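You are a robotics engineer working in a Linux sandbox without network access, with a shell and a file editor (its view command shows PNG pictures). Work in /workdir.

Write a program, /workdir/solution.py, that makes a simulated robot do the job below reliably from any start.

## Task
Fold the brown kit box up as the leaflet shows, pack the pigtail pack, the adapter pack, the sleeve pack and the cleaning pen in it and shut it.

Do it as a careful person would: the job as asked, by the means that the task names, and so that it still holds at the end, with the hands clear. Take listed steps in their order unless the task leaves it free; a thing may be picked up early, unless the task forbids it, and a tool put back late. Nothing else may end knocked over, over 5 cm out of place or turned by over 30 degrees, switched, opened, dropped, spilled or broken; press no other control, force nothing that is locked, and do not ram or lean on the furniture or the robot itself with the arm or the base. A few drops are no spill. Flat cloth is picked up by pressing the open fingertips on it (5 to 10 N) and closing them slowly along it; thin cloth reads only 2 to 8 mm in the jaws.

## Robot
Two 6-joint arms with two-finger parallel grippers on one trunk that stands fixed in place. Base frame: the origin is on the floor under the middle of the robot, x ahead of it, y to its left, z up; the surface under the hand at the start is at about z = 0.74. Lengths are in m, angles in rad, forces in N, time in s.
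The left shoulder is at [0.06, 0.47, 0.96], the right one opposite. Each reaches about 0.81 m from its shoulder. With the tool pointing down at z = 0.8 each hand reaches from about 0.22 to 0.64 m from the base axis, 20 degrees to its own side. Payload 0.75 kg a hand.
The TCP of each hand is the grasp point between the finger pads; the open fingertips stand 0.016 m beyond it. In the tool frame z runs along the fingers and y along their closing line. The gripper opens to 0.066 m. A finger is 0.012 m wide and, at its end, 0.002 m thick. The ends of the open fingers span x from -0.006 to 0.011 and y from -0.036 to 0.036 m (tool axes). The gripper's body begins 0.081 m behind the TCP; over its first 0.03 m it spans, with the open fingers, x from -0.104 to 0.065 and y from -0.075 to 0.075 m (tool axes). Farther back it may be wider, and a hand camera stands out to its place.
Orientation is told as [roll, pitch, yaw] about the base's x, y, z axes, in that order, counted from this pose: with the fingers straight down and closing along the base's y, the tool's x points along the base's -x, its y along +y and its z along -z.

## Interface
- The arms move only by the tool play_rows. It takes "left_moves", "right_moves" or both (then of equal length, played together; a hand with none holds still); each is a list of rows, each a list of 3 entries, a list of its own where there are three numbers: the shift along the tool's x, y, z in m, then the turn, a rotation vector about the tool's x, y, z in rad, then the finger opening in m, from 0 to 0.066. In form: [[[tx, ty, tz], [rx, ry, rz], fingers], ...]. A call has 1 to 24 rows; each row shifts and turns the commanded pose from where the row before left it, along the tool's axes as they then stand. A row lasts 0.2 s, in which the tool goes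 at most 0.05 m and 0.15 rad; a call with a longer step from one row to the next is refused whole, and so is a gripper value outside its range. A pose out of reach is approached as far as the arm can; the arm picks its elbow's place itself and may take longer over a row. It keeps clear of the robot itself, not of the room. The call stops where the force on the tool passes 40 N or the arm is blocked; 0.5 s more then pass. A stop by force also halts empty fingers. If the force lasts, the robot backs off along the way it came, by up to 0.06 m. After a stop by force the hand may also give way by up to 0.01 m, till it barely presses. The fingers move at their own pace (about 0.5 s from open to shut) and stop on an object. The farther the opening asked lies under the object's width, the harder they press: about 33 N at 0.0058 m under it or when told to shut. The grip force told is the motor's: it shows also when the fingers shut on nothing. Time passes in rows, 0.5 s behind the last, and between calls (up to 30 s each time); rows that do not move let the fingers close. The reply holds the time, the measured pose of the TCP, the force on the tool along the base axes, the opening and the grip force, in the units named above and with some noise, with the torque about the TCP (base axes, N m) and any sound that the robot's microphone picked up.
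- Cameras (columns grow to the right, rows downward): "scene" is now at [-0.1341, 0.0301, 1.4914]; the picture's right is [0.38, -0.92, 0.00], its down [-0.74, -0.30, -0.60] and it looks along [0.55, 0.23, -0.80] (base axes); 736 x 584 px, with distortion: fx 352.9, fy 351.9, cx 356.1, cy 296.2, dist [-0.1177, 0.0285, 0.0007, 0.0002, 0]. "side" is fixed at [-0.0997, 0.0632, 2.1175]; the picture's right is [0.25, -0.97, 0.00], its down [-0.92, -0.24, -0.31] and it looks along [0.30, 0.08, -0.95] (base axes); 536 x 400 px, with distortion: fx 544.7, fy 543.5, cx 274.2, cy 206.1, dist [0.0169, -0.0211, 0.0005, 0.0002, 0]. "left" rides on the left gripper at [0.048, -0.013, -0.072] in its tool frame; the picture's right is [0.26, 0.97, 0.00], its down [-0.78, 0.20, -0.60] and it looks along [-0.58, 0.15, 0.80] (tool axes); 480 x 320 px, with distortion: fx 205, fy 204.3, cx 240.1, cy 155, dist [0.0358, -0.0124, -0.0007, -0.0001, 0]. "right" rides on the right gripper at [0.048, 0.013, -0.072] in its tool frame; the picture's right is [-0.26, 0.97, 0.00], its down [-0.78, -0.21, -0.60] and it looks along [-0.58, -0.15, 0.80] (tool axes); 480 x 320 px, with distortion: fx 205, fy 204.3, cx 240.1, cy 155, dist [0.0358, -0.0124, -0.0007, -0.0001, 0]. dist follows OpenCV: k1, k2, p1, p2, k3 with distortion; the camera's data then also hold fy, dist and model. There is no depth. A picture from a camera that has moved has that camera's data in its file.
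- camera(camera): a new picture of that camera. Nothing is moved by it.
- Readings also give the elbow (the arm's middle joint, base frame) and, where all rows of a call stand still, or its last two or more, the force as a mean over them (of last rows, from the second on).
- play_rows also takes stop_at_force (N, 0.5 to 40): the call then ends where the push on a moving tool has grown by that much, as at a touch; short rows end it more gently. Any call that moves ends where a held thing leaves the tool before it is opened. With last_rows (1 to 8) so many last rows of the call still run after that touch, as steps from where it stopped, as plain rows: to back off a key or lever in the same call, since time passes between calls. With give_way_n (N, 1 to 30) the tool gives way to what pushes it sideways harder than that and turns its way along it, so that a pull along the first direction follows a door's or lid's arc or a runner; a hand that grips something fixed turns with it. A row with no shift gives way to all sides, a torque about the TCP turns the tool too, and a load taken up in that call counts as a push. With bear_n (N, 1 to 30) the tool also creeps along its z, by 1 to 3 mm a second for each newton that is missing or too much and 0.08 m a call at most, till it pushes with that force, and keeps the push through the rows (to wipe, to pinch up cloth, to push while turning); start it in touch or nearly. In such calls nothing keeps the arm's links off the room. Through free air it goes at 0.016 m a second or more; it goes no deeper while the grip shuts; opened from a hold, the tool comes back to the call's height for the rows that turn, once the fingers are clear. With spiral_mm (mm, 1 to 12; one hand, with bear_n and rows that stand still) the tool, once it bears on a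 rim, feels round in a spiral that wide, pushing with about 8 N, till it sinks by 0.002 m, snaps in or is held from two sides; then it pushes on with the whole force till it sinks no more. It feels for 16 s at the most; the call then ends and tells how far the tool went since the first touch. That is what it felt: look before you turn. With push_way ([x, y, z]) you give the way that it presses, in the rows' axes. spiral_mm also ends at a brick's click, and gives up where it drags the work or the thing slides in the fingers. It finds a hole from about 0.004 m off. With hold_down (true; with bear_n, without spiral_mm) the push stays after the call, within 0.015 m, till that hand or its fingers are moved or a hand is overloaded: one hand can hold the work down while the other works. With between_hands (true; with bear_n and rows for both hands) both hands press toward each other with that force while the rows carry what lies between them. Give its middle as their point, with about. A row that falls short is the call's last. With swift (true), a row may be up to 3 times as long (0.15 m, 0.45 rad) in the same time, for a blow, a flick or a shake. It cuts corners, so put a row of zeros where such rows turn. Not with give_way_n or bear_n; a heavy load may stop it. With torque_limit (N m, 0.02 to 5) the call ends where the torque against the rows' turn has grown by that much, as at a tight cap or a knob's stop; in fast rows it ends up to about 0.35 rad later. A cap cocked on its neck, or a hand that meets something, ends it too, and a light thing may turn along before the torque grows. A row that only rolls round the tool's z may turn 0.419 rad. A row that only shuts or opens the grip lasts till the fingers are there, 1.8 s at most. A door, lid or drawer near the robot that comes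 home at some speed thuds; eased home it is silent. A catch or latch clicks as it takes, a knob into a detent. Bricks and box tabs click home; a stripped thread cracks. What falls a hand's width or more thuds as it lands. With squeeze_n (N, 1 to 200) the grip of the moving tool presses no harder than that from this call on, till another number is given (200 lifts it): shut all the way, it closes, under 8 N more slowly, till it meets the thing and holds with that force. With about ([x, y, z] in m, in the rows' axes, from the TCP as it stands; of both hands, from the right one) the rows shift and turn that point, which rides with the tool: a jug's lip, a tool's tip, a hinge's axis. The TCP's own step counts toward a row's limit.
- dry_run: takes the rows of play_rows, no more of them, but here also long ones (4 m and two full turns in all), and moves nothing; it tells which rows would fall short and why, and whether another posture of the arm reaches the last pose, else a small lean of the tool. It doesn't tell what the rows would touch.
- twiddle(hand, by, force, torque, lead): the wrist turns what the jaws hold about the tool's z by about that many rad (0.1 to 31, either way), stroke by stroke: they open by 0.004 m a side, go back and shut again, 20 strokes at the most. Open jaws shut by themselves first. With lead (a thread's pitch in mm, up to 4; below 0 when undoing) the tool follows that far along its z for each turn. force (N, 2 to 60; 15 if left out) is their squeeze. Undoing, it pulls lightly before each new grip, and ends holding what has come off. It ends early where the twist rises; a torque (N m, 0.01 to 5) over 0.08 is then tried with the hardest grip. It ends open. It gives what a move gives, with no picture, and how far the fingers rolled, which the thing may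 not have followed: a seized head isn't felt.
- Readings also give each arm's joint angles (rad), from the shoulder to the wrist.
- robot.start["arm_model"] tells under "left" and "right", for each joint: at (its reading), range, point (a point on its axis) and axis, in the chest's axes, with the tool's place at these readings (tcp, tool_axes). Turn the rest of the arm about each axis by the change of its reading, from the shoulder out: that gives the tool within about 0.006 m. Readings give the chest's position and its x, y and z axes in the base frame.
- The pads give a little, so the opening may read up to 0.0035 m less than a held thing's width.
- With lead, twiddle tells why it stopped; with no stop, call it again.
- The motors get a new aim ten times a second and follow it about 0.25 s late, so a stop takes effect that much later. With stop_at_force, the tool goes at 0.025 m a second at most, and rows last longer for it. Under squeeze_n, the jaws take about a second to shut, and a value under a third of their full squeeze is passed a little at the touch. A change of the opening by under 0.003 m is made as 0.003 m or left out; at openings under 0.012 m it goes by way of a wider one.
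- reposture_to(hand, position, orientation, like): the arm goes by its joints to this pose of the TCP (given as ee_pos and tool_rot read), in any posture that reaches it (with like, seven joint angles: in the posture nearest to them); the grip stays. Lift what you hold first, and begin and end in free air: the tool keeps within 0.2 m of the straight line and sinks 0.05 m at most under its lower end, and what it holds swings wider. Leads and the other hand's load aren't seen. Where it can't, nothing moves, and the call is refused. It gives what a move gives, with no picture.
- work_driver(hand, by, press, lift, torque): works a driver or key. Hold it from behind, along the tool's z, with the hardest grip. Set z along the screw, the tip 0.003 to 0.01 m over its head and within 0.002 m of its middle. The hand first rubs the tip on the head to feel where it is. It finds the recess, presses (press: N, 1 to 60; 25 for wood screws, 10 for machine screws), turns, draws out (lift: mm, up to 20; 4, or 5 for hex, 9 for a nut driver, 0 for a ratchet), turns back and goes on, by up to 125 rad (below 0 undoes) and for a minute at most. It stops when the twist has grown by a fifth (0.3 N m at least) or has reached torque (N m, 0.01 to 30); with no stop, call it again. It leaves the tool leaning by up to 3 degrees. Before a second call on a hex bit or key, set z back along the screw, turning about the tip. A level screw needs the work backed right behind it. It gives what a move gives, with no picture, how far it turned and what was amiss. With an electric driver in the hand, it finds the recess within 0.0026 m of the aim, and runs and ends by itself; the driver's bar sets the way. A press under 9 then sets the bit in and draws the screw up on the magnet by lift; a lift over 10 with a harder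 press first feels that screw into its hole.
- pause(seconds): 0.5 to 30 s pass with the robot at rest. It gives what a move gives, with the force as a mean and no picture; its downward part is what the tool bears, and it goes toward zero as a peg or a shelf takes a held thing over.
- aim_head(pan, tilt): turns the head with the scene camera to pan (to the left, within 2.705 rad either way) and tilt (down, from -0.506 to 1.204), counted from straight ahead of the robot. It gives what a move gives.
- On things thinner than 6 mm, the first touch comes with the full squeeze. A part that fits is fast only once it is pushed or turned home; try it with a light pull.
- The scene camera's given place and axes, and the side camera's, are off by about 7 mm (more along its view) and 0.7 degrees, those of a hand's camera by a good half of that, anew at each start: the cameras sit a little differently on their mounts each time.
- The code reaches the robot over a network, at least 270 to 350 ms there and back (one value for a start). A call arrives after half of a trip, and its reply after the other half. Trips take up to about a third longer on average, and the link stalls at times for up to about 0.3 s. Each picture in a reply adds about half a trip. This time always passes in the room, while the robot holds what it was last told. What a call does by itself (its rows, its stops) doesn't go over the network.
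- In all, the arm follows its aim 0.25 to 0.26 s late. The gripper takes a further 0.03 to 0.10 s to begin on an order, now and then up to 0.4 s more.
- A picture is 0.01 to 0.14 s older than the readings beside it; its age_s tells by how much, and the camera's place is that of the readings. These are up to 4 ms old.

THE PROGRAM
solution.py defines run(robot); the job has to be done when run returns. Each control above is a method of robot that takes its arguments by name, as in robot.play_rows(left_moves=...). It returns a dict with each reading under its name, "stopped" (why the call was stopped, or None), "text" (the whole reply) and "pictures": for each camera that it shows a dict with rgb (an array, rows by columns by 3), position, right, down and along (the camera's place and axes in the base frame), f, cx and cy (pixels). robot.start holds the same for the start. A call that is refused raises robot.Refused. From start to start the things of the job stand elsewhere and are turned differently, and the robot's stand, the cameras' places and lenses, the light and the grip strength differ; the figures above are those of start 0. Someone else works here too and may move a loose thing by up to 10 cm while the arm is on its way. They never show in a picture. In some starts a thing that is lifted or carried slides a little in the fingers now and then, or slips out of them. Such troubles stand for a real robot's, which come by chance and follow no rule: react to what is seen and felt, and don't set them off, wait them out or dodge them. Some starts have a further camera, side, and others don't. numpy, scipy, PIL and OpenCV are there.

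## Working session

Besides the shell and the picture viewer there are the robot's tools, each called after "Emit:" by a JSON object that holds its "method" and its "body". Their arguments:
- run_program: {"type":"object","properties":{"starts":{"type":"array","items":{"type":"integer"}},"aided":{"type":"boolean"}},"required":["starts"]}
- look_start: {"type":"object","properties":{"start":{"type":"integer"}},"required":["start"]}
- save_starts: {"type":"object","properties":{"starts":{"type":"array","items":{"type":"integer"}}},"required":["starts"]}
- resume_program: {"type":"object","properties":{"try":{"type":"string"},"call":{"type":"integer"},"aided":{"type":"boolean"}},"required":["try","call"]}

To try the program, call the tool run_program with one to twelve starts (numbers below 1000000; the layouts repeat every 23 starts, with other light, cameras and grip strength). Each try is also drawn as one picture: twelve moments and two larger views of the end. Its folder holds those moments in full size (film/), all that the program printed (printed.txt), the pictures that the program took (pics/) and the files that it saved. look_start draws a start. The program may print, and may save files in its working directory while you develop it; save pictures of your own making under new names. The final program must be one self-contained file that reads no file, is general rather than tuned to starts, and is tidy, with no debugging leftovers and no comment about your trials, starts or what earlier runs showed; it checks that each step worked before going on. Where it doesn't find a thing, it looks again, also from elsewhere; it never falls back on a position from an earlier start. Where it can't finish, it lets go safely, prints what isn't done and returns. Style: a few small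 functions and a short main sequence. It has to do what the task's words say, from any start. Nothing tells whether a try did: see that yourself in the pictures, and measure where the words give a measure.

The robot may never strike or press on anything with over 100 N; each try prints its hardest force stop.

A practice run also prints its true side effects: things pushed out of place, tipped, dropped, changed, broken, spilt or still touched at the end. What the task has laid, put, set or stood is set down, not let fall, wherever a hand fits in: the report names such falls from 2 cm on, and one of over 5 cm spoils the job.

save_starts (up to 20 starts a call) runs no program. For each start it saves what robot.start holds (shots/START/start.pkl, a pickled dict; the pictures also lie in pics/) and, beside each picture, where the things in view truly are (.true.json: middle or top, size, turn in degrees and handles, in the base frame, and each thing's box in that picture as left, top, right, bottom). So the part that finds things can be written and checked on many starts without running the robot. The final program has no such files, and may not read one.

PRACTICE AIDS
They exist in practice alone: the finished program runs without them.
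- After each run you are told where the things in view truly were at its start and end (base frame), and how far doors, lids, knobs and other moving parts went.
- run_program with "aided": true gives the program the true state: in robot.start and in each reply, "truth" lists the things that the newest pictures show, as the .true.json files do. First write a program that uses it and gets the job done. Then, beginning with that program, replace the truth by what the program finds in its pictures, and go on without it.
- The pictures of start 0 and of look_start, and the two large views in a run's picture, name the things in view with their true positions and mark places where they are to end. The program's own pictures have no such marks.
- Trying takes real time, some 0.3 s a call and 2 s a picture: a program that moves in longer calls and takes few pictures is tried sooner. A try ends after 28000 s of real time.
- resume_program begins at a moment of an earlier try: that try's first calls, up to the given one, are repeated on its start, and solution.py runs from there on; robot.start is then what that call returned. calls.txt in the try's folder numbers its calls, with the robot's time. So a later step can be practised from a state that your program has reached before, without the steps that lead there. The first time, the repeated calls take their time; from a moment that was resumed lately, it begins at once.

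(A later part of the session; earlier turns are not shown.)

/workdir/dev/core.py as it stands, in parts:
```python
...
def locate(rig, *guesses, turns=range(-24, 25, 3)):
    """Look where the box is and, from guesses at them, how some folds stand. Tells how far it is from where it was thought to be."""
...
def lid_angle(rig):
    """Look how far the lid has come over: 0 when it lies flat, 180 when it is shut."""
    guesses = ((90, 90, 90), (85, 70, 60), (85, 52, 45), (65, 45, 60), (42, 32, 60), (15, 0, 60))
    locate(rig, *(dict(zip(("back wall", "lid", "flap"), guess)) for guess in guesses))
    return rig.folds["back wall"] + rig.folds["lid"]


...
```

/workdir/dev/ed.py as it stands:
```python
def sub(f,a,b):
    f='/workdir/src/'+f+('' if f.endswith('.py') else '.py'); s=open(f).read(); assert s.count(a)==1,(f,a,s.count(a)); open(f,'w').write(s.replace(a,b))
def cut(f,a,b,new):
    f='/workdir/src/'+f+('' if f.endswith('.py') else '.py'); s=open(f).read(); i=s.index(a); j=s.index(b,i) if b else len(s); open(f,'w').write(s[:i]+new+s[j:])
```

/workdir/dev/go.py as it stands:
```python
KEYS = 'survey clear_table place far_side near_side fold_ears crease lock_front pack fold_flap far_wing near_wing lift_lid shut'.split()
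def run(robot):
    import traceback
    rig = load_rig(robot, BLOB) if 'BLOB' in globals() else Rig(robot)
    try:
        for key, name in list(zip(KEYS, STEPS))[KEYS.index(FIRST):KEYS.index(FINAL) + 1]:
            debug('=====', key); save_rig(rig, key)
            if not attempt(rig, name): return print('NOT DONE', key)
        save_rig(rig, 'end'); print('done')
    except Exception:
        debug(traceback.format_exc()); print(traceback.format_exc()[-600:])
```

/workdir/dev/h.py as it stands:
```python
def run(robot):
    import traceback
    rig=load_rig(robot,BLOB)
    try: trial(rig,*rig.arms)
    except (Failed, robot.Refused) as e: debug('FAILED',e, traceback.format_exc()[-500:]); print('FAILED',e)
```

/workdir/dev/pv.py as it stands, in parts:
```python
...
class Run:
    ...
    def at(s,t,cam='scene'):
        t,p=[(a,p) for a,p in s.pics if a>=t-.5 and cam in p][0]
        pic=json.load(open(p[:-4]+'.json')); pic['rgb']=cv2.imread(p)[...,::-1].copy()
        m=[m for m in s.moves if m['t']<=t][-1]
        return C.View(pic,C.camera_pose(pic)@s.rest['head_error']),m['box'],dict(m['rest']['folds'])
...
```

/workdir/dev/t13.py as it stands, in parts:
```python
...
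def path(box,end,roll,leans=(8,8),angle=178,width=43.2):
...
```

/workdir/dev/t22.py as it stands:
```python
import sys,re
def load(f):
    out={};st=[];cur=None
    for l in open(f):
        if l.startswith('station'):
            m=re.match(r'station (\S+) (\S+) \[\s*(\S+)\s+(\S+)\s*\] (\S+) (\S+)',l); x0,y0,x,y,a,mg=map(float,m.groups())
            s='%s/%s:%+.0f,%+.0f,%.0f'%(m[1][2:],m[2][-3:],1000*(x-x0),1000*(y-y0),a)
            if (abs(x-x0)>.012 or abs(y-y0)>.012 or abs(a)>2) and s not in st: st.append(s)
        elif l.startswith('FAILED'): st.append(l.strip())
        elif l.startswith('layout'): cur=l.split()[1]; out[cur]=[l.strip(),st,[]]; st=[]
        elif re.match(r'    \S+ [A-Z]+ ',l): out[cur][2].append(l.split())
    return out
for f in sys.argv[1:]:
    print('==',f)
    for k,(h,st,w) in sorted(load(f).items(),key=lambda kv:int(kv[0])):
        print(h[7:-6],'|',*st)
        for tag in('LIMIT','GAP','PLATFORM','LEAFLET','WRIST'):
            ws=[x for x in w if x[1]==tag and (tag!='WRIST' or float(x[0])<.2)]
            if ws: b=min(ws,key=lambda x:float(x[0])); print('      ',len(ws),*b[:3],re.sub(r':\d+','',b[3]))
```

```bash
cd /workdir; wc -l src/*.py; cat src/65_front.py; cat src/80_main.py
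```

```text
   56 src/05_debug.py
  106 src/10_geom.py
  265 src/20_arm.py
   53 src/30_view.py
  142 src/40_blank.py
  140 src/45_box.py
   57 src/50_survey.py
  137 src/55_items.py
   91 src/58_room.py
  161 src/59_moves.py
  195 src/60_fold.py
  179 src/65_front.py
  204 src/70_pack.py
  143 src/75_close.py
   40 src/80_main.py
 1969 total


# ---------------------------------------------------------------- the front wall

FLOOR = Hold("left", (0, 10, 6), tool(0, 30, -90))
WALL_TOP = Hold("right", (0, -89, 57), tool(0, 35, 90), 15)
TRAY = {"near side": 90, "far side": 90, "near front ear": 90, "far front ear": 90, "front wall": 90, "wall top": 90, "inner wall": 90}


def on_side(end, out=12):
    return spot(np.eye(4), (ENDS[end] * (91.5 + out), 30, 22), tool(90, 15, -90))


def on_inner_wall(box, dip, grip=58, gap=0):
    """The mark for the left hand's inner finger on the inner wall, when that hangs by some angle from the upright front wall."""
    r, force = np.interp(dip, (-45, 0, 45, 64), (32, 36, 39, 44)), 3.5 * (dip >= 0)
    x, z = -6.9 - r * cos(dip) - (1.5 + gap) * sin(dip), 54.5 - r * sin(dip) + (1.5 + gap) * cos(dip)
    push = force * sin(dip), 0, -force * cos(dip) - 1
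    return finger(crease_frame(box, "front wall", 45), tool(90), x, z, np.interp(dip, (0, 60), (-30, -22)), push, grip, -1)


def front_site(rig):
    front = [(rig.right, finger(crease_frame(np.eye(4), "wall top"), tool(90), x, 0, lean).pose, 0.056) for x, lean in ((70, 52), (-40, 52))]
    inside = [(rig.left, pose, OPEN) for pose in (*map(on_side, ENDS), on_inner_wall(np.eye(4), 64, 44).pose)]
    return Site(0.36, 0.19, [FLOOR.on(rig), at_edge(rig.right, "wall top", 57, 90), *front, *inside])


def lift_inner_wall(rig):
    """Lift the inner wall till it stays ajar; the three panels in a row give way, so it takes a firm push."""
    for push in (7, 10, 12):
        bring(rig, front_site(rig), FLOOR, None if "wall top" in rig.folds else FRONT_END, 0.012)
        lift(rig, rig.right, "wall top", 57, tool(90), angle=48, push=push)
        rig.go(rig.right, finger(crease_frame(rig.box, "wall top"), tool(90), 80, 25, 52))
        locate(rig, {"wall top": 10}, {"wall top": 35})
        if rig.folds["wall top"] > 7:
            return
    raise Failed("the inner wall does not stay lifted")


def bend_root(rig):
    """Reach under the lifted inner wall and push its root over."""
    right = rig.right
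    mark = partial(finger, crease_frame(rig.box, "wall top", -15), tool(90), lean=52)

    def at_root(a, force):
        radius = np.interp(a, (30, 115), (18, 23))
        return mark(radius * cos(a), radius * sin(a), push=(-force * sin(a), 0, force * cos(a)))

    work(rig, right, [mark(66, 4), mark(40, 4), mark(22, 7)], 8)
    snap(rig, 'under gf %.1f' % right.grip_force, right, mark.args[0])
    work(rig, right, [at_root(a, 9) for a in range(30, 101, 10)], 4, wait=1)
    snap(rig, 'root gf %.1f' % right.grip_force, right, mark.args[0])
    work(rig, right, [at_root(100, 0), mark(15, 22), mark(60, 25)], 8)


def crease_wall_top(rig):
    """Lift the inner wall and push it over close to its root, so that the narrow wall top takes the fold."""
    left, right = rig.arms
    lift_inner_wall(rig)
    let_go(rig, left)
    rig.go(left, spot(rig.box, (20, -126, 16), tool(0, 42, -90)))
    press(rig, left, spot(rig.box, (20, -126, 5), tool(0, 42, -90)), 20)
    bend_root(rig)
    aside(rig, right)
    snap(rig, 'creased', left)
    locate(rig, *({"wall top": angle} for angle in (10, 35, 60)))
    require(rig.folds["wall top"] > 45, "the wall top is not creased")


def pin(rig, x=1.5, z=47, grip=13, push=(0, 0, 0)):
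    """The mark for the right hand with one finger outside the upright front wall and the other over its top."""
    return finger(crease_frame(rig.box, "front wall", -15), tool(90), x, z, 58, push, grip)


def front_angle(rig):
    """Look how far the front wall stands up."""
    locate(rig, *({"front wall": angle} for angle in {0, 22, 48, rig.folds.get("front wall", 0)}))
    return rig.folds["front wall"]


def raise_front(rig):
    """Push the front wall upright, open the fingers over its top and pin that in their V."""
    right = rig.right

    def mark(x, z, a=0):
        return finger(crease_frame(rig.box, "front wall", -15), tool(90), x, z, 50 + a / 11, (-a / 20, 0, 0), max(0, a - 56))

    if front_angle(rig) < 8:
        lift(rig, right, "front wall", 56, tool(90), -15, lean=30, clear=36)
    hop(rig, right, mark(95, 22).pose, 0, 100)
    require(front_angle(rig) >= 8, "the front wall does not stay lifted")
    arc = [mark(42 * cos(a) + 1.5 * sin(a), 1.5 + 42 * sin(a) - 1.5 * cos(a), a) for a in range(10, 91, 10)]
    work(rig, right, [mark(64, 4)] + arc, 8, wait=1)
    rig.folds["front wall"] = sprung_back(90)
    snap(rig, 'raised', right)
    work(rig, right, [pin(rig, 1.5, 44, 22, (-3, 0, 0)), pin(rig, push=(-2, 0, -9))], 5, wait=1)
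    snap(rig, 'pinned gf %.1f' % right.grip_force, right)
    require(right.width < 0.02 and right.grip_force > 1.5, "the front wall is not pinned")


def pinch_side(rig, end):
    """Stand a side upright between the fingers, so that its ear drops behind the front wall."""
    left = rig.left
    turned = frame(tool(handy(left, rig.box @ on_side(end))) @ tool())
    hop(rig, left, rig.box @ on_side(end) @ turned, OPEN)
    work(rig, left, [Mark(rig.box @ on_side(end, 0) @ turned, grip=0)], 4, wait=3)
    require(0.001 < left.width < 0.006, f"the {end} side is not between the fingers")
    set_grip(rig, left, 30)
    snap(rig, 'side', rig.right)


def roll_in(rig):
    """Roll the inner wall over the ears with one finger, which sets out near its root, as it may still stand steeply."""
    left = rig.left
    for steep in (-45, -60, -75):
        hop(rig, left, on_inner_wall(rig.box, steep, gap=6).pose, 0.058, 130)
        arc = [on_inner_wall(rig.box, dip) for dip in range(steep + 15, 46, 15)] + [on_inner_wall(rig.box, 64, 44)]
        rolled = rig.move({left: arc}, 0.006)
        snap(rig, '64', left, crease_frame(rig.box, "front wall", 45))
        if rolled and (left.pose - left.goal)[2, 3] < 0.02:
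            return rig.folds.update({"wall top": 40, "inner wall": 60})
    raise Failed("the inner wall does not roll in")


def squeeze_wall(rig):
    """Squeeze the double wall shut; where its tabs stick on the floor, lifting it a little frees them."""
    left, pose = rig.left, rig.left.pose
    for up in (-2, 4, 8):
        work(rig, left, [Mark(pose, up * Z, 0.01)], 3, wait=3)
        debug('   squeezed', up, left.width, left.grip_force)
        if left.width < 0.02:
            break
    work(rig, left, [Mark(pose, -3 * Z)], 3)
    require(left.width < 0.02, "the inner wall does not go in")
    work(rig, left, [Mark(left.pose, -4 * Z, left.width)], 3, wait=1)
    rig.box = rig.box @ frame(position=Y * (place(np.linalg.solve(rig.box, left.pose), Z * TIP)[1] + 0.0905))
    snap(rig, 'eased gf %.1f' % left.grip_force, left)


def click_in(rig):
    """Hold the double wall shut with the left hand and press its top with the right, till the tabs click into the floor."""
    right = rig.right
    for force in (20, 24, 24):
        work(rig, right, [pin(rig), pin(rig, 7, 43, 33)], 5)
        squeeze_wall(rig)
        work(rig, right, [pin(rig, z=44, grip=22, push=(-3, 0, 0)), pin(rig, push=(-3, 0, -force))], 5, wait=2)
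        snap(rig, 'pressed', right)
        if "click" in rig.heard:
            break


def try_lock(rig):
    """Draw the tray a little by its front wall, which springs open if the tabs only stand on the floor."""
    hold(rig, WALL_TOP)
    slide(rig, [WALL_TOP], rig.box @ frame(position=-0.02 * Y))
    aside(rig, rig.right)


def check_front(rig):
    locate(rig, {"front wall": 90}, {"front wall": 50}, {"front wall": 20})
    require(rig.folds["front wall"] > 75, "the front wall does not stay up")
    rig.folds.update(TRAY)


def lock_front(rig):
    """Raise the front wall, roll the inner wall in and press its tabs into the floor."""
    settle(rig, front_site(rig), FLOOR, Hold("right", (0, 0, 6), tool(0, 15, 90)), 0.012)
    raise_front(rig)
    for end in ENDS:
        pinch_side(rig, end)
    roll_in(rig)
    click_in(rig)
    withdraw(rig)
    snap(rig, 'rolled', rig.left)
    rig.folds.update(TRAY)
    check_front(rig)
    if "click" not in rig.heard:
        try_lock(rig)
        check_front(rig)


# ---------------------------------------------------------------- the job

STEPS = {
    "find the blank": survey,
    "make room": clear_table,
    "place the blank": place_blank,
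    "raise the far side": partial(raise_side, end="far"),
    "raise the near side": partial(raise_side, end="near"),
    "fold the ears in": fold_ears,
    "crease the wall top": crease_wall_top,
    "lock the front wall": lock_front,
    "pack the items": pack,
    "fold the flap": fold_flap,
    "fold the far wing": partial(fold_wing, end="far"),
    "fold the near wing": partial(fold_wing, end="near"),
    "raise the lid": lift_lid,
    "shut the box": shut}


def attempt(rig, name):
    """Try a step a few times, with the hands taken away in between. Tells whether it worked."""
    for _ in range(4):
        try:
            STEPS[name](rig)
            return True
        except (Failed, rig.robot.Refused, ValueError, cv2.error) as fault:
            debug('FAILED', name, fault, __import__('traceback').format_exc()[-400:] if 'stopped' in str(fault) else '')
            print(f"Could not {name}: {fault}.")
            withdraw(rig)
    return False


def run(robot):
    rig, names = Rig(robot), list(STEPS)
    for k, name in enumerate(names):
        if not attempt(rig, name):
            return print("Not done:", ", ".join(names[k:]))
    print("The box is folded, packed and shut.")
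```

```bash
cd /workdir; cat src/75_close.py; cat mk.py | head -80; cat dev/pv.py
```

```text
# ---------------------------------------------------------------- the lid

BEHIND = spot(np.eye(4), (-30, 385, 16), tool(0, 52, -90))


def on_lid(x, y=208):
    return Hold("right", (x, y, 6), tool(70, 35, 80))


def fold_flap(rig):
    """Crease the flap only so far that it stays springy: it is what keeps the lid shut."""
    settle(rig, Site(0.36, -0.11, [on_lid(0, 200).on(rig), (rig.left, BEHIND, 0)]), on_lid(0, 200), WALL_TOP)
    fold(rig, rig.left, "flap", 44.2, -90, 115, leans=(25, 45))


def fold_wing(rig, end):
    """Fold a wing flat onto the lid, so that it springs back no further than upright."""
    s = ENDS[end]
    holder, where = on_lid(-35 * s), {"far": (0.36, -0.11), "near": (0.403, -0.125)}[end]
    hands = [at_edge(rig.left, end + " wing", 43, 90 * s, 10 * s), at_edge(rig.left, end + " wing", 45, 90 * s, 22 * s, 12, 8), holder.on(rig)]
    settle(rig, Site(*where, hands), holder, WALL_TOP)
    fold(rig, rig.left, end + " wing", 43.2, 90 * s, 178, (10 * s, 22 * s), 12)


def on_panel(name, point, back, lid, flap=0):
    """Where a point of the flat blank is when the back wall, the lid and the flap stand at some angles."""
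    return 1000 * place(panel_poses(np.eye(4), {"back wall": back, "lid": lid, "flap": flap})[name], np.divide(point, 1000))


def on_wing(back):
    """The tool's pose on the box for holding the near wing when the back wall stands at an angle."""
    rotation = turn(X * np.radians(back)) @ turn(Y * np.radians(10)) @ tool(-90, np.interp(back, (0, 40), (-15, 20)) - back, 90)
    return spot(np.eye(4), on_panel("lid", (-83.5, 245, 22), back, 0), rotation)


def lift_lid(rig):
    """Take the lid by its near wing and raise it with the back wall, so that it stays ajar of the table."""
    left, site = rig.left, Site(0.375, -0.11, [(rig.left, on_wing(0), 0.04), (rig.left, on_wing(66), 0.04), (rig.left, BEHIND, 0), WALL_TOP.on(rig)])
    bring(rig, site, WALL_TOP, rear_hold(rig, site))
    hop(rig, left, rig.box @ on_wing(0), 0.04, 100)
    set_grip(rig, left, 0, 8)
    snap(rig, 'pinched', left)
    require(left.width > 0.001, "the wing is not between the fingers")
    work(rig, left, [rig.box @ on_wing(back) for back in (5, 10, 20, 30, 40, 50, 60, 66, 50, 40, 30, 20)], 12, wait=1)
    set_grip(rig, left, 30)
    rig.go(left, backed(left.goal, 0.06))
    hop(rig, left, rig.box @ BEHIND, 0, 140)
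    locate(rig, {"back wall": 15})
    snap(rig, 'behind', left)
    require(rig.folds["back wall"] > 7, "the lid does not stay raised")


def lid_angle(rig):
    """Look how far the lid has come over: 0 when it lies flat, 180 when it is shut."""
    guesses = ((90, 90, 90), (85, 70, 60), (85, 52, 45), (65, 45, 60), (42, 32, 60), (15, 0, 60))
    locate(rig, *(dict(zip(("back wall", "lid", "flap"), guess)) for guess in guesses))
    return rig.folds["back wall"] + rig.folds["lid"]


def swing_lid(rig):
    """Get under the lid and push it over the tray, which the other hand holds down till the flap comes near."""
    left, right = rig.arms
    low = tool(0, 44, 90)

    def behind_lid(t, force=1.5, gap=2):
        back = min(0.88 * t, 90)
        point = on_panel("lid", (-35, 289.5, -gap - 24 * np.tan(np.radians(max(0, 60 - t)))), back, t - back)
        rotation = tool(0, np.interp(t, (30, 70, 130, 160), (52, 60, 58, 50)), -90)
        return pushing(spot(rig.box, point, rotation), rig.box, force * np.array([0, -sin(t), cos(t)]))

    if not right.push.any():
        lid_angle(rig)
        hop(rig, left, rig.box @ BEHIND, 0, 140)
        hop(rig, right, spot(rig.box, (0, -160, 90), low), 0)
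    let_go(rig, right)
    if rig.folds["back wall"] + rig.folds["lid"] < 135:
        work(rig, right, [spot(rig.box, (0, -89, 68), low)], 8)
        press(rig, right, spot(rig.box, (0, -89, 58), low), 9)
    work(rig, left, [spot(rig.box, (-30, 305, 16), tool(0, 52, -90))] + [behind_lid(t) for t in (25, 35, 45, *range(60, 141, 10), 147)], 12, wait=1)
    snap(rig, '147', left)
    if right.push.any():
        let_go(rig, right)
        work(rig, right, [spot(rig.box, (0, -110, 76), low), spot(rig.box, (0, -160, 90), low)], 8)
    work(rig, left, [behind_lid(153), behind_lid(158)], 10, wait=1)
    rig.folds["back wall"] = 90
    require(locate(rig, {"lid": 67, "flap": 60}) < 0.02, "the lid has not come over the tray")
    snap(rig, '158', left)
    over = straddle(rig, 68, 55)
    rig.go(right, spot(rig.box, (25, -160, 150), tool(0, 25, 90)), frame(position=(0, -0.01, 0.03)) @ over.pose, grip=over.grip)
    work(rig, right, [straddle(rig, 69, 55)], 6, wait=1)
    snap(rig, 'on flap', right)
    work(rig, left, [behind_lid(158, 0), behind_lid(158, 0, 25)], 8)


def straddle(rig, lid, flap, down=30):
    """The mark with one finger on the lid and the other on its flap."""
    on_top, in_front = on_panel("lid", (25, 292, -1), 90, lid), on_panel("flap", (25, 318.3 + down, -1), 90, lid, flap)
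    _, ahead, up = on_top - in_front
    return Mark(spot(rig.box, (on_top + in_front) / 2, tool(0, np.degrees(np.arctan2(up, ahead)), 90)), grip=np.hypot(ahead, up) / 1000)


def insert_flap(rig):
    """Bend the flap in and lower it behind the front wall; if it lands on the wall, the hand is held up and bends it further."""
    right = rig.right
    for bend in (118, 130, 130):
        for stage in ((70, 72), (71, 95), (72, bend), (76, bend - 3), (80, bend - 12, 22)):
            work(rig, right, [straddle(rig, *stage)], 4, wait=1)
        held_up = 1000 * (right.pose - right.goal)[2, 3] + right.force[2]
        snap(rig, 'in %.1f' % held_up, right)
        if held_up < 10:
            return
    raise Failed("the flap does not go in")


def tuck(rig):
    """Put the flap in and press the lid home, with the other hand behind the back wall."""
    left, right = rig.arms
    rear = tool(90, 35, -90)

    def on_top(lid, lean, grip, force=2):
        return pushing(spot(rig.box, on_panel("lid", (25, 292, -1), 90, lid), tool(0, lean, 90), grip / 2), rig.box, (0, 0, -force), grip / 1000)

    away = frame(position=0.09 * rig.box[:3, 1]) @ left.goal
    rig.go(left, away, spot(rig.box, (20, 125, 110), rear), spot(rig.box, (20, 118, 45), rear), grip=0.06)
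    work(rig, left, [spot(rig.box, (20, 102, 42), rear)], 6, wait=1)
    snap(rig, 'backed', left)
    insert_flap(rig)
    for mark in (on_top(81, 25, 42), on_top(84, 10, 42), on_top(87, 0, 40), on_top(90, 0, 36), on_top(90, 0, 36, 8)):
        work(rig, right, [mark], 4, wait=1)
    snap(rig, 'home', right)
    work(rig, right, [right.goal, raised(right.goal, 70)], 5)
    aside(rig, right)
    work(rig, left, [spot(rig.box, (20, 125, 45), rear)], 10)
    aside(rig, left)


def shut(rig):
    swing_lid(rig)
    tuck(rig)
    snap(rig, 'shut', rig.left)
    require(lid_angle(rig) > 171, "the lid does not stay shut")
#!/usr/bin/env python3
"""mk.py [first [final [run]]]: a development build of solution.py that runs these steps, from the run's saved state; mk.py final: the clean build;
mk.py dev/eN.py run step: an experiment from a saved state"""
import sys,glob,base64,zlib,pickle,re
a=sys.argv[1:]
def records(f):
    out=[]; f=open(f,'rb')
    try:
        while 1: out.append(pickle.load(f))
    except EOFError: return out
def blob(runs,step): return '\nBLOB=%r\n'%','.join(one(*(r.split(':')+[step])[:2]) for r in runs.split(','))
def one(run,step):
    d=glob.glob('/workdir/runs/%s*'%run)[0]
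    if step[0].isdigit():
        saved=[pickle.load(open(f,'rb')) for f in glob.glob(d+'/*.pkl') if not f.endswith(('moves.pkl','looks.pkl','survey.pkl'))]
        m=[m for m in records(d+'/moves.pkl') if m['t']<=float(step)+.05][-1]; t=m['t']
        saved=sorted((r for r in saved if r['rest']['reply']['time_s']<=t),key=lambda r:r['rest']['reply']['time_s'])
        r=saved[-1] if saved else pickle.loads(zlib.decompress(base64.b64decode(re.search(r"BLOB='(.*)'",open(d+'/solution.py').read()).group(1).split(',')[int(__import__('os').environ.get('K',0))])))
        r['rest'].update(m.get('rest') or dict(box=m['box'],folds=records(d+'/looks.pkl')[-1]['folds'])); r['rest']['reply']['time_s']=t
        for arm in r['arms']:
            s=m['arms'][arm['name']]; arm.update({k:v for k,v in s.items() if k!='pose'})
            if 'bend' not in s: arm['width']=arm['grip']=float(re.search(arm['name']+'_grip_width: (.*)',m['text']).group(1))
    else: r=pickle.load(open(f'{d}/{step}.pkl','rb'))
    r['rest']['heard']=''; t=r['rest']['reply']['time_s']; r['rest']['reply']['pictures']={}
    print(d.split('/')[-1],[l.strip() for l in open(d+'/calls.txt') if ' %s s'%t in l][:2])
    return base64.b64encode(zlib.compress(pickle.dumps(r))).decode()
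if a[:1]==['final']:
    s=''.join(open(f).read() for f in sorted(glob.glob('/workdir/src/[1-8]*.py')))
    s=re.sub(r'(?m)^( *)return snap\(.*\n',r'\1return\n',s)
    s=re.sub(r'(?m)^ *(snap|debug|keep|log|log_look|things|save_rig)\(.*\n','',s)
else:
    s=''.join(open(f).read() for f in sorted(glob.glob('/workdir/src/[0-8]*.py')))
    open('/workdir/dev/core.py','w').write(s)
    if a and a[0].endswith('.py'):
        s+=blob(a[1],a[2])+open('/workdir/dev/h.py').read()+open(a[0]).read()
    else:
        s+='\nFIRST,FINAL=%r,%r\n'%((a+['survey'])[0],a[1] if len(a)>1 else 'shut')+(blob(a[2],(a+[a[0]])[3]) if len(a)>2 else '')+open('/workdir/dev/go.py').read()
open('/workdir/solution.py','w').write(s); compile(s,'s','exec')
"""saved scene pictures of a run, with the state that the program had then"""
import sys,glob,json,pickle,os,numpy as np,cv2
sys.path.insert(0,'/workdir/dev')
import core as C
C.debug=lambda *a:None
def recs(f):
    out=[]; f=open(f,'rb')
    try:
        while 1: out.append(pickle.load(f))
    except EOFError: return out
class Run:
    def __init__(s,run):
        s.d=glob.glob('/workdir/runs/%s*'%run)[0]
        times=[float(l.split()[1]) for l in open(s.d+'/calls.txt') if 'camera' in l]
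        pics=[p for p in sorted(glob.glob(s.d+'/pics/*.png'),key=lambda p:int(os.path.basename(p).split('_')[0])) if '/000_' not in p]
        s.pics=list(zip(times[-len(pics):],pics)); s.moves=recs(s.d+'/moves.pkl')
        f=[f for f in glob.glob(s.d+'/*.pkl') if not f.endswith(('moves.pkl','looks.pkl','survey.pkl'))][0]
        s.rest=pickle.load(open(f,'rb'))['rest']
    def at(s,t,cam='scene'):
        t,p=[(a,p) for a,p in s.pics if a>=t-.5 and cam in p][0]
        pic=json.load(open(p[:-4]+'.json')); pic['rgb']=cv2.imread(p)[...,::-1].copy()
        m=[m for m in s.moves if m['t']<=t][-1]
        return C.View(pic,C.camera_pose(pic)@s.rest['head_error']),m['box'],dict(m['rest']['folds'])
def overlay(view,box,folds,k=3):
    im=cv2.resize(view.rgb[...,::-1],None,fx=k,fy=k,interpolation=cv2.INTER_CUBIC); P=C.panel_poses(box,folds); al=[]
    for n,(c,_) in C.SLABS.items():
        p=(view.project(C.place(P[n],c[:len(c)//2]))+.5)*k; al.append(p); cv2.polylines(im,[p.astype(np.int32)],True,(255,255,0),1,cv2.LINE_AA)
    for n,m in C.match_outline(view,box,folds,2).items():
        for r in m: cv2.circle(im,tuple(((r[3:5]+.5)*k).astype(int)),2,(0,0,255),-1)
    al=np.vstack(al); x0,y0=np.maximum(al.min(0).astype(int)-50,0); x1,y1=al.max(0).astype(int)+50
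    return im[y0:y1,x0:x1]
```

```bash
cd /workdir; cat src/45_box.py; cat src/59_moves.py
```

```text
# ---------------------------------------------------------------- the box as it is folded

ENDS = {"near": -1, "far": 1}


def both(half):
    return half + [(-x, y) for x, y in half[::-1]]


def flat_panels():
    """Each panel's parent, a point of its hinge, the bearing in which it lies from there and its corners, in mm."""
    panels = {
        "floor": (None, (0, 0), 0, both([(91.5, -91.5), (91.5, 91.5)])),
        "front wall": ("floor", (0, -91.5), -90, both([(91.5, -144.5), (91.5, -91.5)])),
        "wall top": ("front wall", (0, -144.5), -90, both([(87, -151.4), (88, -144.5)])),
        "inner wall": ("wall top", (0, -151.4), -90, both([(87, -201.5), (87, -151.4)])),
        "back wall": ("floor", (0, 91.6), 90, both([(91.5, 91.5), (91.5, 144.5)])),
        "lid": ("back wall", (0, 144.5), 90, both([(87.3, 144.5), (87.3, 318.3)])),
        "flap": ("lid", (0, 318.3), 90, both([(84, 318.3), (72, 362.5)]))}
    ear = np.array([(94.5, 88), (143, 88), (143, 127), (133, 147), (94.5, 147)])
    wing = np.array([(87.3, 150), (98, 154), (108, 162), (118, 175), (130.5, 200), (130.5, 295), (87.3, 308)])
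    for name, s in ENDS.items():
        corners = np.array([(91.5, -88), (144.7, -88), (144.7, 88), (91.5, 88)])
        panels[name + " side"] = ("floor", (91.5 * s, 0), 90 - 90 * s, corners * (s, 1))
        panels[name + " front ear"] = (name + " side", (118 * s, -88.2), -90, ear * (s, -1))
        panels[name + " back ear"] = (name + " side", (118 * s, 88.2), 90, ear * (s, 1))
        panels[name + " wing"] = ("lid", (87.3 * s, 245), 90 - 90 * s, wing * (s, 1))
    return panels


def slab(corners):
    """A panel's corners on both faces, and pairs of points along its rims, each a small step apart."""
    rim = [(a + s * unit(b - a), a + (s + 1) * unit(b - a)) for a, b in zip(np.array(corners), np.roll(corners, -1, 0))
           for s in np.arange(3, np.linalg.norm(b - a) - 2.5, 4)]
    return [np.vstack([np.insert(np.array(points, float), 2, z, axis=-1) for z in (0, 3)]) / 1000 for points in (corners, rim)]


PANELS = flat_panels()
SLABS = {name: slab(panel[3]) for name, panel in PANELS.items()}


def panel_poses(box, folds):
    """Where each panel is, given the folds' angles in degrees."""
    poses = {}
    for name, (parent, point, bearing, _) in PANELS.items():
        poses[name] = poses.get(parent, box) @ hinge(heading(bearing - 90), np.r_[point, 1.5] / 1000, np.radians(folds.get(name, 0)))
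    return poses


def draw_box(view, box, folds):
    """The pixels that the box covers."""
    mask, poses = np.zeros(view.brown.shape, np.uint8), panel_poses(box, folds)
    for name, (corners, _) in SLABS.items():
        cv2.fillConvexPoly(mask, cv2.convexHull((16 * view.project(place(poses[name], corners))).astype(np.int32)), 1, shift=4)
    return mask.astype(np.float32)


def match_outline(view, box, folds, reach):
    """For each panel, the points of it on the box's outline, where they truly show, and the outline's normals there."""
    mask, poses, offsets, matches = draw_box(view, box, folds), panel_poses(box, folds), np.arange(-reach, reach + 0.1, 0.5), {}
    seen = view.brown[mask > view.hidden]
    brown = np.minimum(view.brown, np.median(seen) + 0.03 if len(seen) else 0)  # shaded card looks browner still
    for name, (corners, rim) in SLABS.items():
        pixels, ahead = view.project(place(poses[name], rim)).transpose(1, 0, 2)
        across = unit(ahead - pixels)[:, ::-1] * (1, -1)
        hull = view.project(place(poses[name], corners))
        across *= np.sign(((pixels - hull.mean(0)) * across).sum(1, keepdims=True))
        outermost = ((hull - pixels[:, None]) * across[:, None]).sum(2).max(1) < 0.1
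        free = outermost & (sample(mask, pixels + 2.5 * across, 1) + sample(mask, pixels + 5 * across, 1) == 0)
        line, side = pixels[:, None] + offsets[:, None] * across[:, None], 1.5 * across[:, None]
        step = sample(brown, line - side) - sample(brown, line + side)
        step[sample(view.hidden, line - side, 1) + sample(view.hidden, line + side, 1) > 0] = 0
        clear, offset = peak(step, offsets, 0.06)
        matches[name] = np.c_[rim[:, 0], pixels + offset[:, None] * across, across][free & clear]
    return matches


def fit_box(views, box, folds, loose, reaches=(10, 6, 3, 2)):
    """Fit the box's place and the loose folds to its outline; also tells how many points of the outline fit."""
    def unpack(x):
        return box @ frame(turn(Z * x[2]), (x[0], x[1], 0)), {**folds, **{n: folds.get(n, 0) + a for n, a in zip(loose, x[3:])}}

    def residuals(x):
        poses = panel_poses(*unpack(x))
        return np.concatenate([misses(view, np.linalg.solve(poses[name], view.pose), found)
                               for view, match in zip(views, matches) for name, found in match.items() if len(found)] + [x / spread])

    spread, limit = np.r_[0.02, 0.02, 0.1, [10] * len(loose)], np.r_[1, 1, 1, [16] * len(loose)]
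    x = np.zeros(len(spread))
    for reach in reaches:
        matches = [match_outline(view, *unpack(x), reach) for view in views]
        fit = least_squares(residuals, x, bounds=(-limit, limit), x_scale=spread,
                            loss="soft_l1" if reach > 5 else "cauchy", f_scale=max(reach / 6, 0.5))
        x = fit.x
    return *unpack(x), int((np.abs(fit.fun[:-len(x)]) < 1).sum())


def table_grid(cell):
    """Points on the table, x down the rows and y along the columns."""
    x, y = np.meshgrid(np.arange(-0.1, 0.8, cell), np.arange(-0.6, 0.8, cell), indexing="ij")
    return np.stack([x, y, np.full_like(x, TABLE)], -1)


def card_map(view):
    """From 0.5 where a pixel is as brown as card to -0.5 where it is like the table, and 0 where it is hidden."""
    pixels = view.project(table_grid(0.01))
    table = np.median(sample(view.brown, pixels)[sample(view.hidden, pixels, 1) == 0])
    return (np.clip((view.brown - table) / 0.12, 0, 1) - 0.5) * (1 - view.hidden)


def search_box(view, box, folds, turns):
    """Search the whole table for a brown patch of the shape that the box has near a pose, turned by one of some angles."""
    cell, size, eye = 0.004, 105, view.pose[:3, 3]
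    grid = table_grid(cell)
    brown, found = sample(card_map(view), view.project(grid)).astype(np.float32), []
    for angle in np.radians(turns):
        turned, shape = box @ frame(turn(Z * angle)), np.zeros((2 * size + 1,) * 2, np.float32)
        for name, pose in panel_poses(turned, folds).items():
            corners = place(pose, SLABS[name][0]) - eye
            cells = (eye + corners * (TABLE - eye[2]) / corners[:, 2:] - box[:3, 3]) / cell + size
            cv2.fillConvexPoly(shape, cv2.convexHull(cells[:, 1::-1].round().astype(np.int32)), 1)
        score = cv2.filter2D(brown, -1, 2 * shape - cv2.dilate(shape, np.ones((9, 9))), borderType=cv2.BORDER_CONSTANT)
        found.append((score.max(), frame(turned[:3, :3], grid[np.unravel_index(score.argmax(), score.shape)])))
    return max(found, key=lambda guess: guess[0])[1]


def locate(rig, *guesses, turns=range(-24, 25, 3)):
    """Look where the box is and, from guesses at them, how some folds stand. Tells how far it is from where it was thought to be."""
    view, before, fits = rig.look(), rig.box, []
    for guess in guesses or [{}]:
        folds = {**rig.folds, **guess}
        fits += [fit_box([view], start, folds, list(guess)) for start in (before, search_box(view, before, folds, turns))]
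    brown = card_map(view)
    box, folds, count = max(fits, key=lambda fit: fit[2] + (brown * draw_box(view, *fit[:2])).sum() / 2)
    debug("located", box[:2, 3].round(3), np.degrees(yaw_of(box)).round(1), {n: round(folds[n]) for g in guesses for n in g}, [(fit[2], int((brown * draw_box(view, *fit[:2])).sum() / 2)) for fit in fits[::2]], truth_box(rig))
    require(count >= 40, "the box is not in sight")
    rig.box, rig.folds = box, folds
    return np.linalg.norm(box[:3, 3] - before[:3, 3])


# ---------------------------------------------------------------- moves about the box (lengths in mm, angles in degrees)

def spot(base, point, rotation, side=0.0):
    """The tool pose with the fingertips, or a point aside of them, at a point of a frame."""
    return base @ tip_at(np.divide(point, 1000), rotation, side / 1000)


def pushing(pose, base, force, grip=None):
    return Mark(pose, base[:3, :3] @ force, grip)


def raised(pose, height):
    """The pose straight above, with the fingertips at least so high over the table."""
    return frame(pose[:3, :3], pose[:3, 3] + Z * max(0, TABLE + height / 1000 - place(pose, Z * TIP)[2]))


def handy(arm, *poses):
    """The spin, none or half a turn, with which the wrist does not roll to its end in some poses."""
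    turned = [arm.posture(pose @ frame(turn(Z * np.pi))) for pose in poses]
    return 180 * any(q is not None and abs(q[5]) < 0.29 for q in turned)


def work(rig, arm, marks, step, **options):
    """Take one hand through marks, by so many mm a row."""
    if not rig.move({arm: marks}, step / 1000, **options):
        raise Failed(f"the {arm.name} hand was stopped: {rig.reply['stopped'] or 'out of reach'}")


def set_grip(rig, arm, opening, squeeze=200):
    arm.grip = min(opening / 1000, OPEN)
    rig.move({arm: [Mark(arm.goal, arm.push)]}, wait=2 if squeeze == 200 else 8, squeeze_n=squeeze)


def let_go(rig, arm):
    """Ease off what a hand presses on."""
    if arm.push.any():
        work(rig, arm, [arm.goal, frame(position=0.01 * Z) @ arm.goal], 5)


def hop(rig, arm, pose, grip, height=85):
    """Go up, over and down to a pose."""
    let_go(rig, arm)
    rig.go(arm, raised(arm.goal, height))
    rig.go(arm, raised(pose, height), grip=grip)
    work(rig, arm, [pose], 16)
    arm.learn()


def backed(pose, distance):
    return pose @ frame(position=-distance * Z)


def release(rig, arm, grip):
    """Stop pushing, open the fingers and draw them back."""
    if arm.push.any():
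        work(rig, arm, [arm.goal], 5)
    set_grip(rig, arm, 1000 * grip)
    rig.go(arm, backed(arm.goal, 0.025), raised(backed(arm.goal, 0.025), 90), step=0.02)


def aside(rig, arm):
    """Take a hand out of the way."""
    let_go(rig, arm)
    if np.linalg.norm(between(arm.goal, parked(arm))) > 0.05:
        rig.go(arm, raised(arm.goal, 110), parked(arm))


def withdraw(rig):
    """Let go and take both hands away, last the one that holds the box down."""
    for arm in sorted(rig.arms, key=lambda arm: -arm.push[2]):
        with suppress(Failed, rig.robot.Refused):
            if arm.goal[2, 3] < TABLE + 0.12:
                release(rig, arm, arm.width + 0.02 * (arm.width > 0.001))
        with suppress(Failed, rig.robot.Refused):
            aside(rig, arm)


def other(rig, arm):
    return rig.left if arm is rig.right else rig.right


class Hold(NamedTuple):
    """Where and how a hand presses the box on the table with shut fingertips."""
    hand: str
    point: tuple
    rotation: np.ndarray
    force: float = 20

    def on(self, rig):
        return getattr(rig, self.hand), spot(np.eye(4), self.point, self.rotation), 0

    def pose(self, rig, box):
        """The tool's pose for a pose of the box, in another attitude where the hand has no room."""
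        tip = place(box, np.divide(self.point, 1000))
        rotation = reaching(rig, getattr(rig, self.hand), [tip], box[:3, :3] @ self.rotation)
        if rotation is None:
            raise Failed(f"the {self.hand} hand does not reach the box")
        return tip_at(tip, rotation)


def press(rig, arm, pose, force):
    """Press down at a pose; the second half of the force is set by what the first half reads."""
    work(rig, arm, [Mark(pose, arm.push), Mark(pose, -force / 2 * Z)], 4, wait=1)
    more = np.clip(force + 4 - arm.force[2], -4, force / 2 + 2)
    work(rig, arm, [Mark(pose, arm.push - more * Z)], 4)
    debug('   pressed', arm.name, force, round(more, 1), arm.force)


def hold(rig, how):
    """Press on the box, after a last look from just above whether it is still there."""
    arm = getattr(rig, how.hand)
    for _ in range(3):
        hop(rig, arm, frame(position=0.014 * Z) @ how.pose(rig, rig.box), 0, max(85, how.point[2] + 50))
        if locate(rig) < 0.015:
            return press(rig, arm, spot(rig.box, how.point, rig.box[:3, :3].T @ arm.goal[:3, :3]), how.force)
    raise Failed("the box does not stay in its place")


def brace(rig, arm, base, force=7):
    """Let a hand that presses on the card lean against a push that will come toward a crease."""
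    work(rig, arm, [Mark(arm.goal, arm.push[2] * Z + force * base[:3, 0])], 4, wait=1)
    work(rig, arm, [Mark(arm.goal, arm.push + np.clip(0.7 * (arm.force[2] - 24), -4, 6) * Z)], 4)


def slide(rig, holds, target):
    """Draw the box to a pose with the hands that press on it. The soft arms lag, and catch up as they ease off."""
    way, paths = between(rig.box, target), {}
    parts = np.linspace(0, 1, 2 + int((np.linalg.norm(way[3:]) + 0.25 * abs(way[2])) / 0.008))
    for how in holds:
        arm = getattr(rig, how.hand)
        tips = np.array([fingertips(rig.box @ nudge(way * part) @ np.linalg.solve(rig.box, arm.goal)) for part in parts])
        turning = between(arm.goal, how.pose(rig, target))[:3]
        poses = [tip_at(tip, arm.goal[:3, :3] @ turn(turning * part)) for tip, part in zip(tips, parts)]
        pushes = arm.push[2] * (Z - 0.2 * unit(np.gradient(tips, axis=0)))
        paths[arm] = [*map(Mark, poses, pushes), *(Mark(poses[-1], part * pushes[-1]) for part in np.linspace(1, 0.1, 10))]
    rig.move(paths, 0.012)
    for arm in paths:
        debug('   lag', arm.name, (1000 * (fingertips(arm.goal) - fingertips(arm.pose))).round(), target[:2, 3], np.degrees(yaw_of(target)).round())
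        let_go(rig, arm)
    rig.box = target


def bring(rig, site, holder, helper=None, within=0.007):
    """Slide the box to a site and hold it there. It takes a second hand to turn it, or where it swings round behind one."""
    rig.site, rig.holder = site, holder
    for slides in range(5):
        hold(rig, holder)
        target, unturned = station(rig, site, helper is not None), station(rig, site)
        off, apart = min(off_site(rig, site, helper is not None), off_site(rig, site)), between(unturned, target)
        askew = abs(apart[2]) > np.radians(4)
        if slides == 4 or off <= within and not askew:
            return require(off < 0.02, "the box could not be slid")
        if helper and (askew or np.linalg.norm(apart[3:]) > 0.02 or slides and off > 0.015):
            hold(rig, helper)
            slide(rig, [holder, helper], target)
            aside(rig, getattr(rig, helper.hand))
        else:
            aside(rig, other(rig, getattr(rig, holder.hand)))
            slide(rig, [holder], unturned)
```

```bash
cd /workdir; ./mk.py >/dev/null; cat > dev/t40.py <<'E'
import sys,glob,os
sys.path.insert(0,'/workdir/dev')
from pv import *
from types import SimpleNamespace as NS
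def one(d):
    r=Run(os.path.basename(d)); t=[a for a,p in r.pics if 'scene' in p][-1]
    view,box,folds=r.at(t)
    rig=NS(look=lambda:view,box=box,folds=folds)
    C.truth_box=lambda rig:None
    a=C.lid_angle(rig)
    C.locate(rig,{"front wall":90},{"front wall":50},{"front wall":20})
    return os.path.basename(d),round(a),round(rig.folds['front wall'])
from multiprocessing import Pool
with Pool(4) as p:
    for x in p.map(one,sorted(glob.glob('/workdir/runs/129_*'))): print(x)
E
ls runs | tail -15; nproc; timeout 200 python3 dev/t40.py
```

```text
127_start349
127_start372
128_start205
129_start198
129_start199
129_start201
129_start202
129_start203
129_start204
129_start206
129_start207
129_start208
129_start395
129_start418
129_start441
2
('129_start198', 177, 88)
('129_start199', 177, 84)
('129_start201', 178, 90)
('129_start202', 178, 89)
('129_start203', 173, 20)
('129_start204', 177, 90)
('129_start206', 177, 90)
('129_start207', 178, 90)
('129_start208', 178, 90)
('129_start395', 177, 90)
('129_start418', 177, 90)
('129_start441', 0, 47)
```

```bash
cd /workdir/dev; grep -n KEYS go.py | head; python3 - <<'E'
from ed import *
sub('80_main','''    "shut the box": shut}''','''    "shut the box": shut,
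    "check the front wall": check_front}''')
E
cd ..; cat dev/go.py
```

```text
1:KEYS = 'survey clear_table place far_side near_side fold_ears crease lock_front pack fold_flap far_wing near_wing lift_lid shut'.split()
6:        for key, name in list(zip(KEYS, STEPS))[KEYS.index(FIRST):KEYS.index(FINAL) + 1]:
KEYS = 'survey clear_table place far_side near_side fold_ears crease lock_front pack fold_flap far_wing near_wing lift_lid shut'.split()
def run(robot):
    import traceback
    rig = load_rig(robot, BLOB) if 'BLOB' in globals() else Rig(robot)
    try:
        for key, name in list(zip(KEYS, STEPS))[KEYS.index(FIRST):KEYS.index(FINAL) + 1]:
            debug('=====', key); save_rig(rig, key)
            if not attempt(rig, name): return print('NOT DONE', key)
        save_rig(rig, 'end'); print('done')
    except Exception:
        debug(traceback.format_exc()); print(traceback.format_exc()[-600:])
```

```bash
cd /workdir; rm -rf old/src_130; cp -r src old/src_130; ./mk.py >/dev/null; timeout 150 python3 dev/fake.py 2 > /tmp/f1.txt & timeout 150 python3 dev/fake.py 3 > /tmp/f2.txt; wait; cat /tmp/f1.txt /tmp/f2.txt > /tmp/f.txt; python3 dev/t22.py /tmp/f.txt | tail; ./mk.py final; python3 dev/lint.py; wc solution.py; grep -nE "debug|snap|truth|pickle|open\(" solution.py | head
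```

```text
== /tmp/f.txt
2 about 913 s sleR cleR sleR adaR pigR  |
3 about 889 s cleR sleR adaR pigR  |
long calibrate 39
long swing_lid 29
unused def run
undefined set()
 1865 12238 91198 solution.py
```

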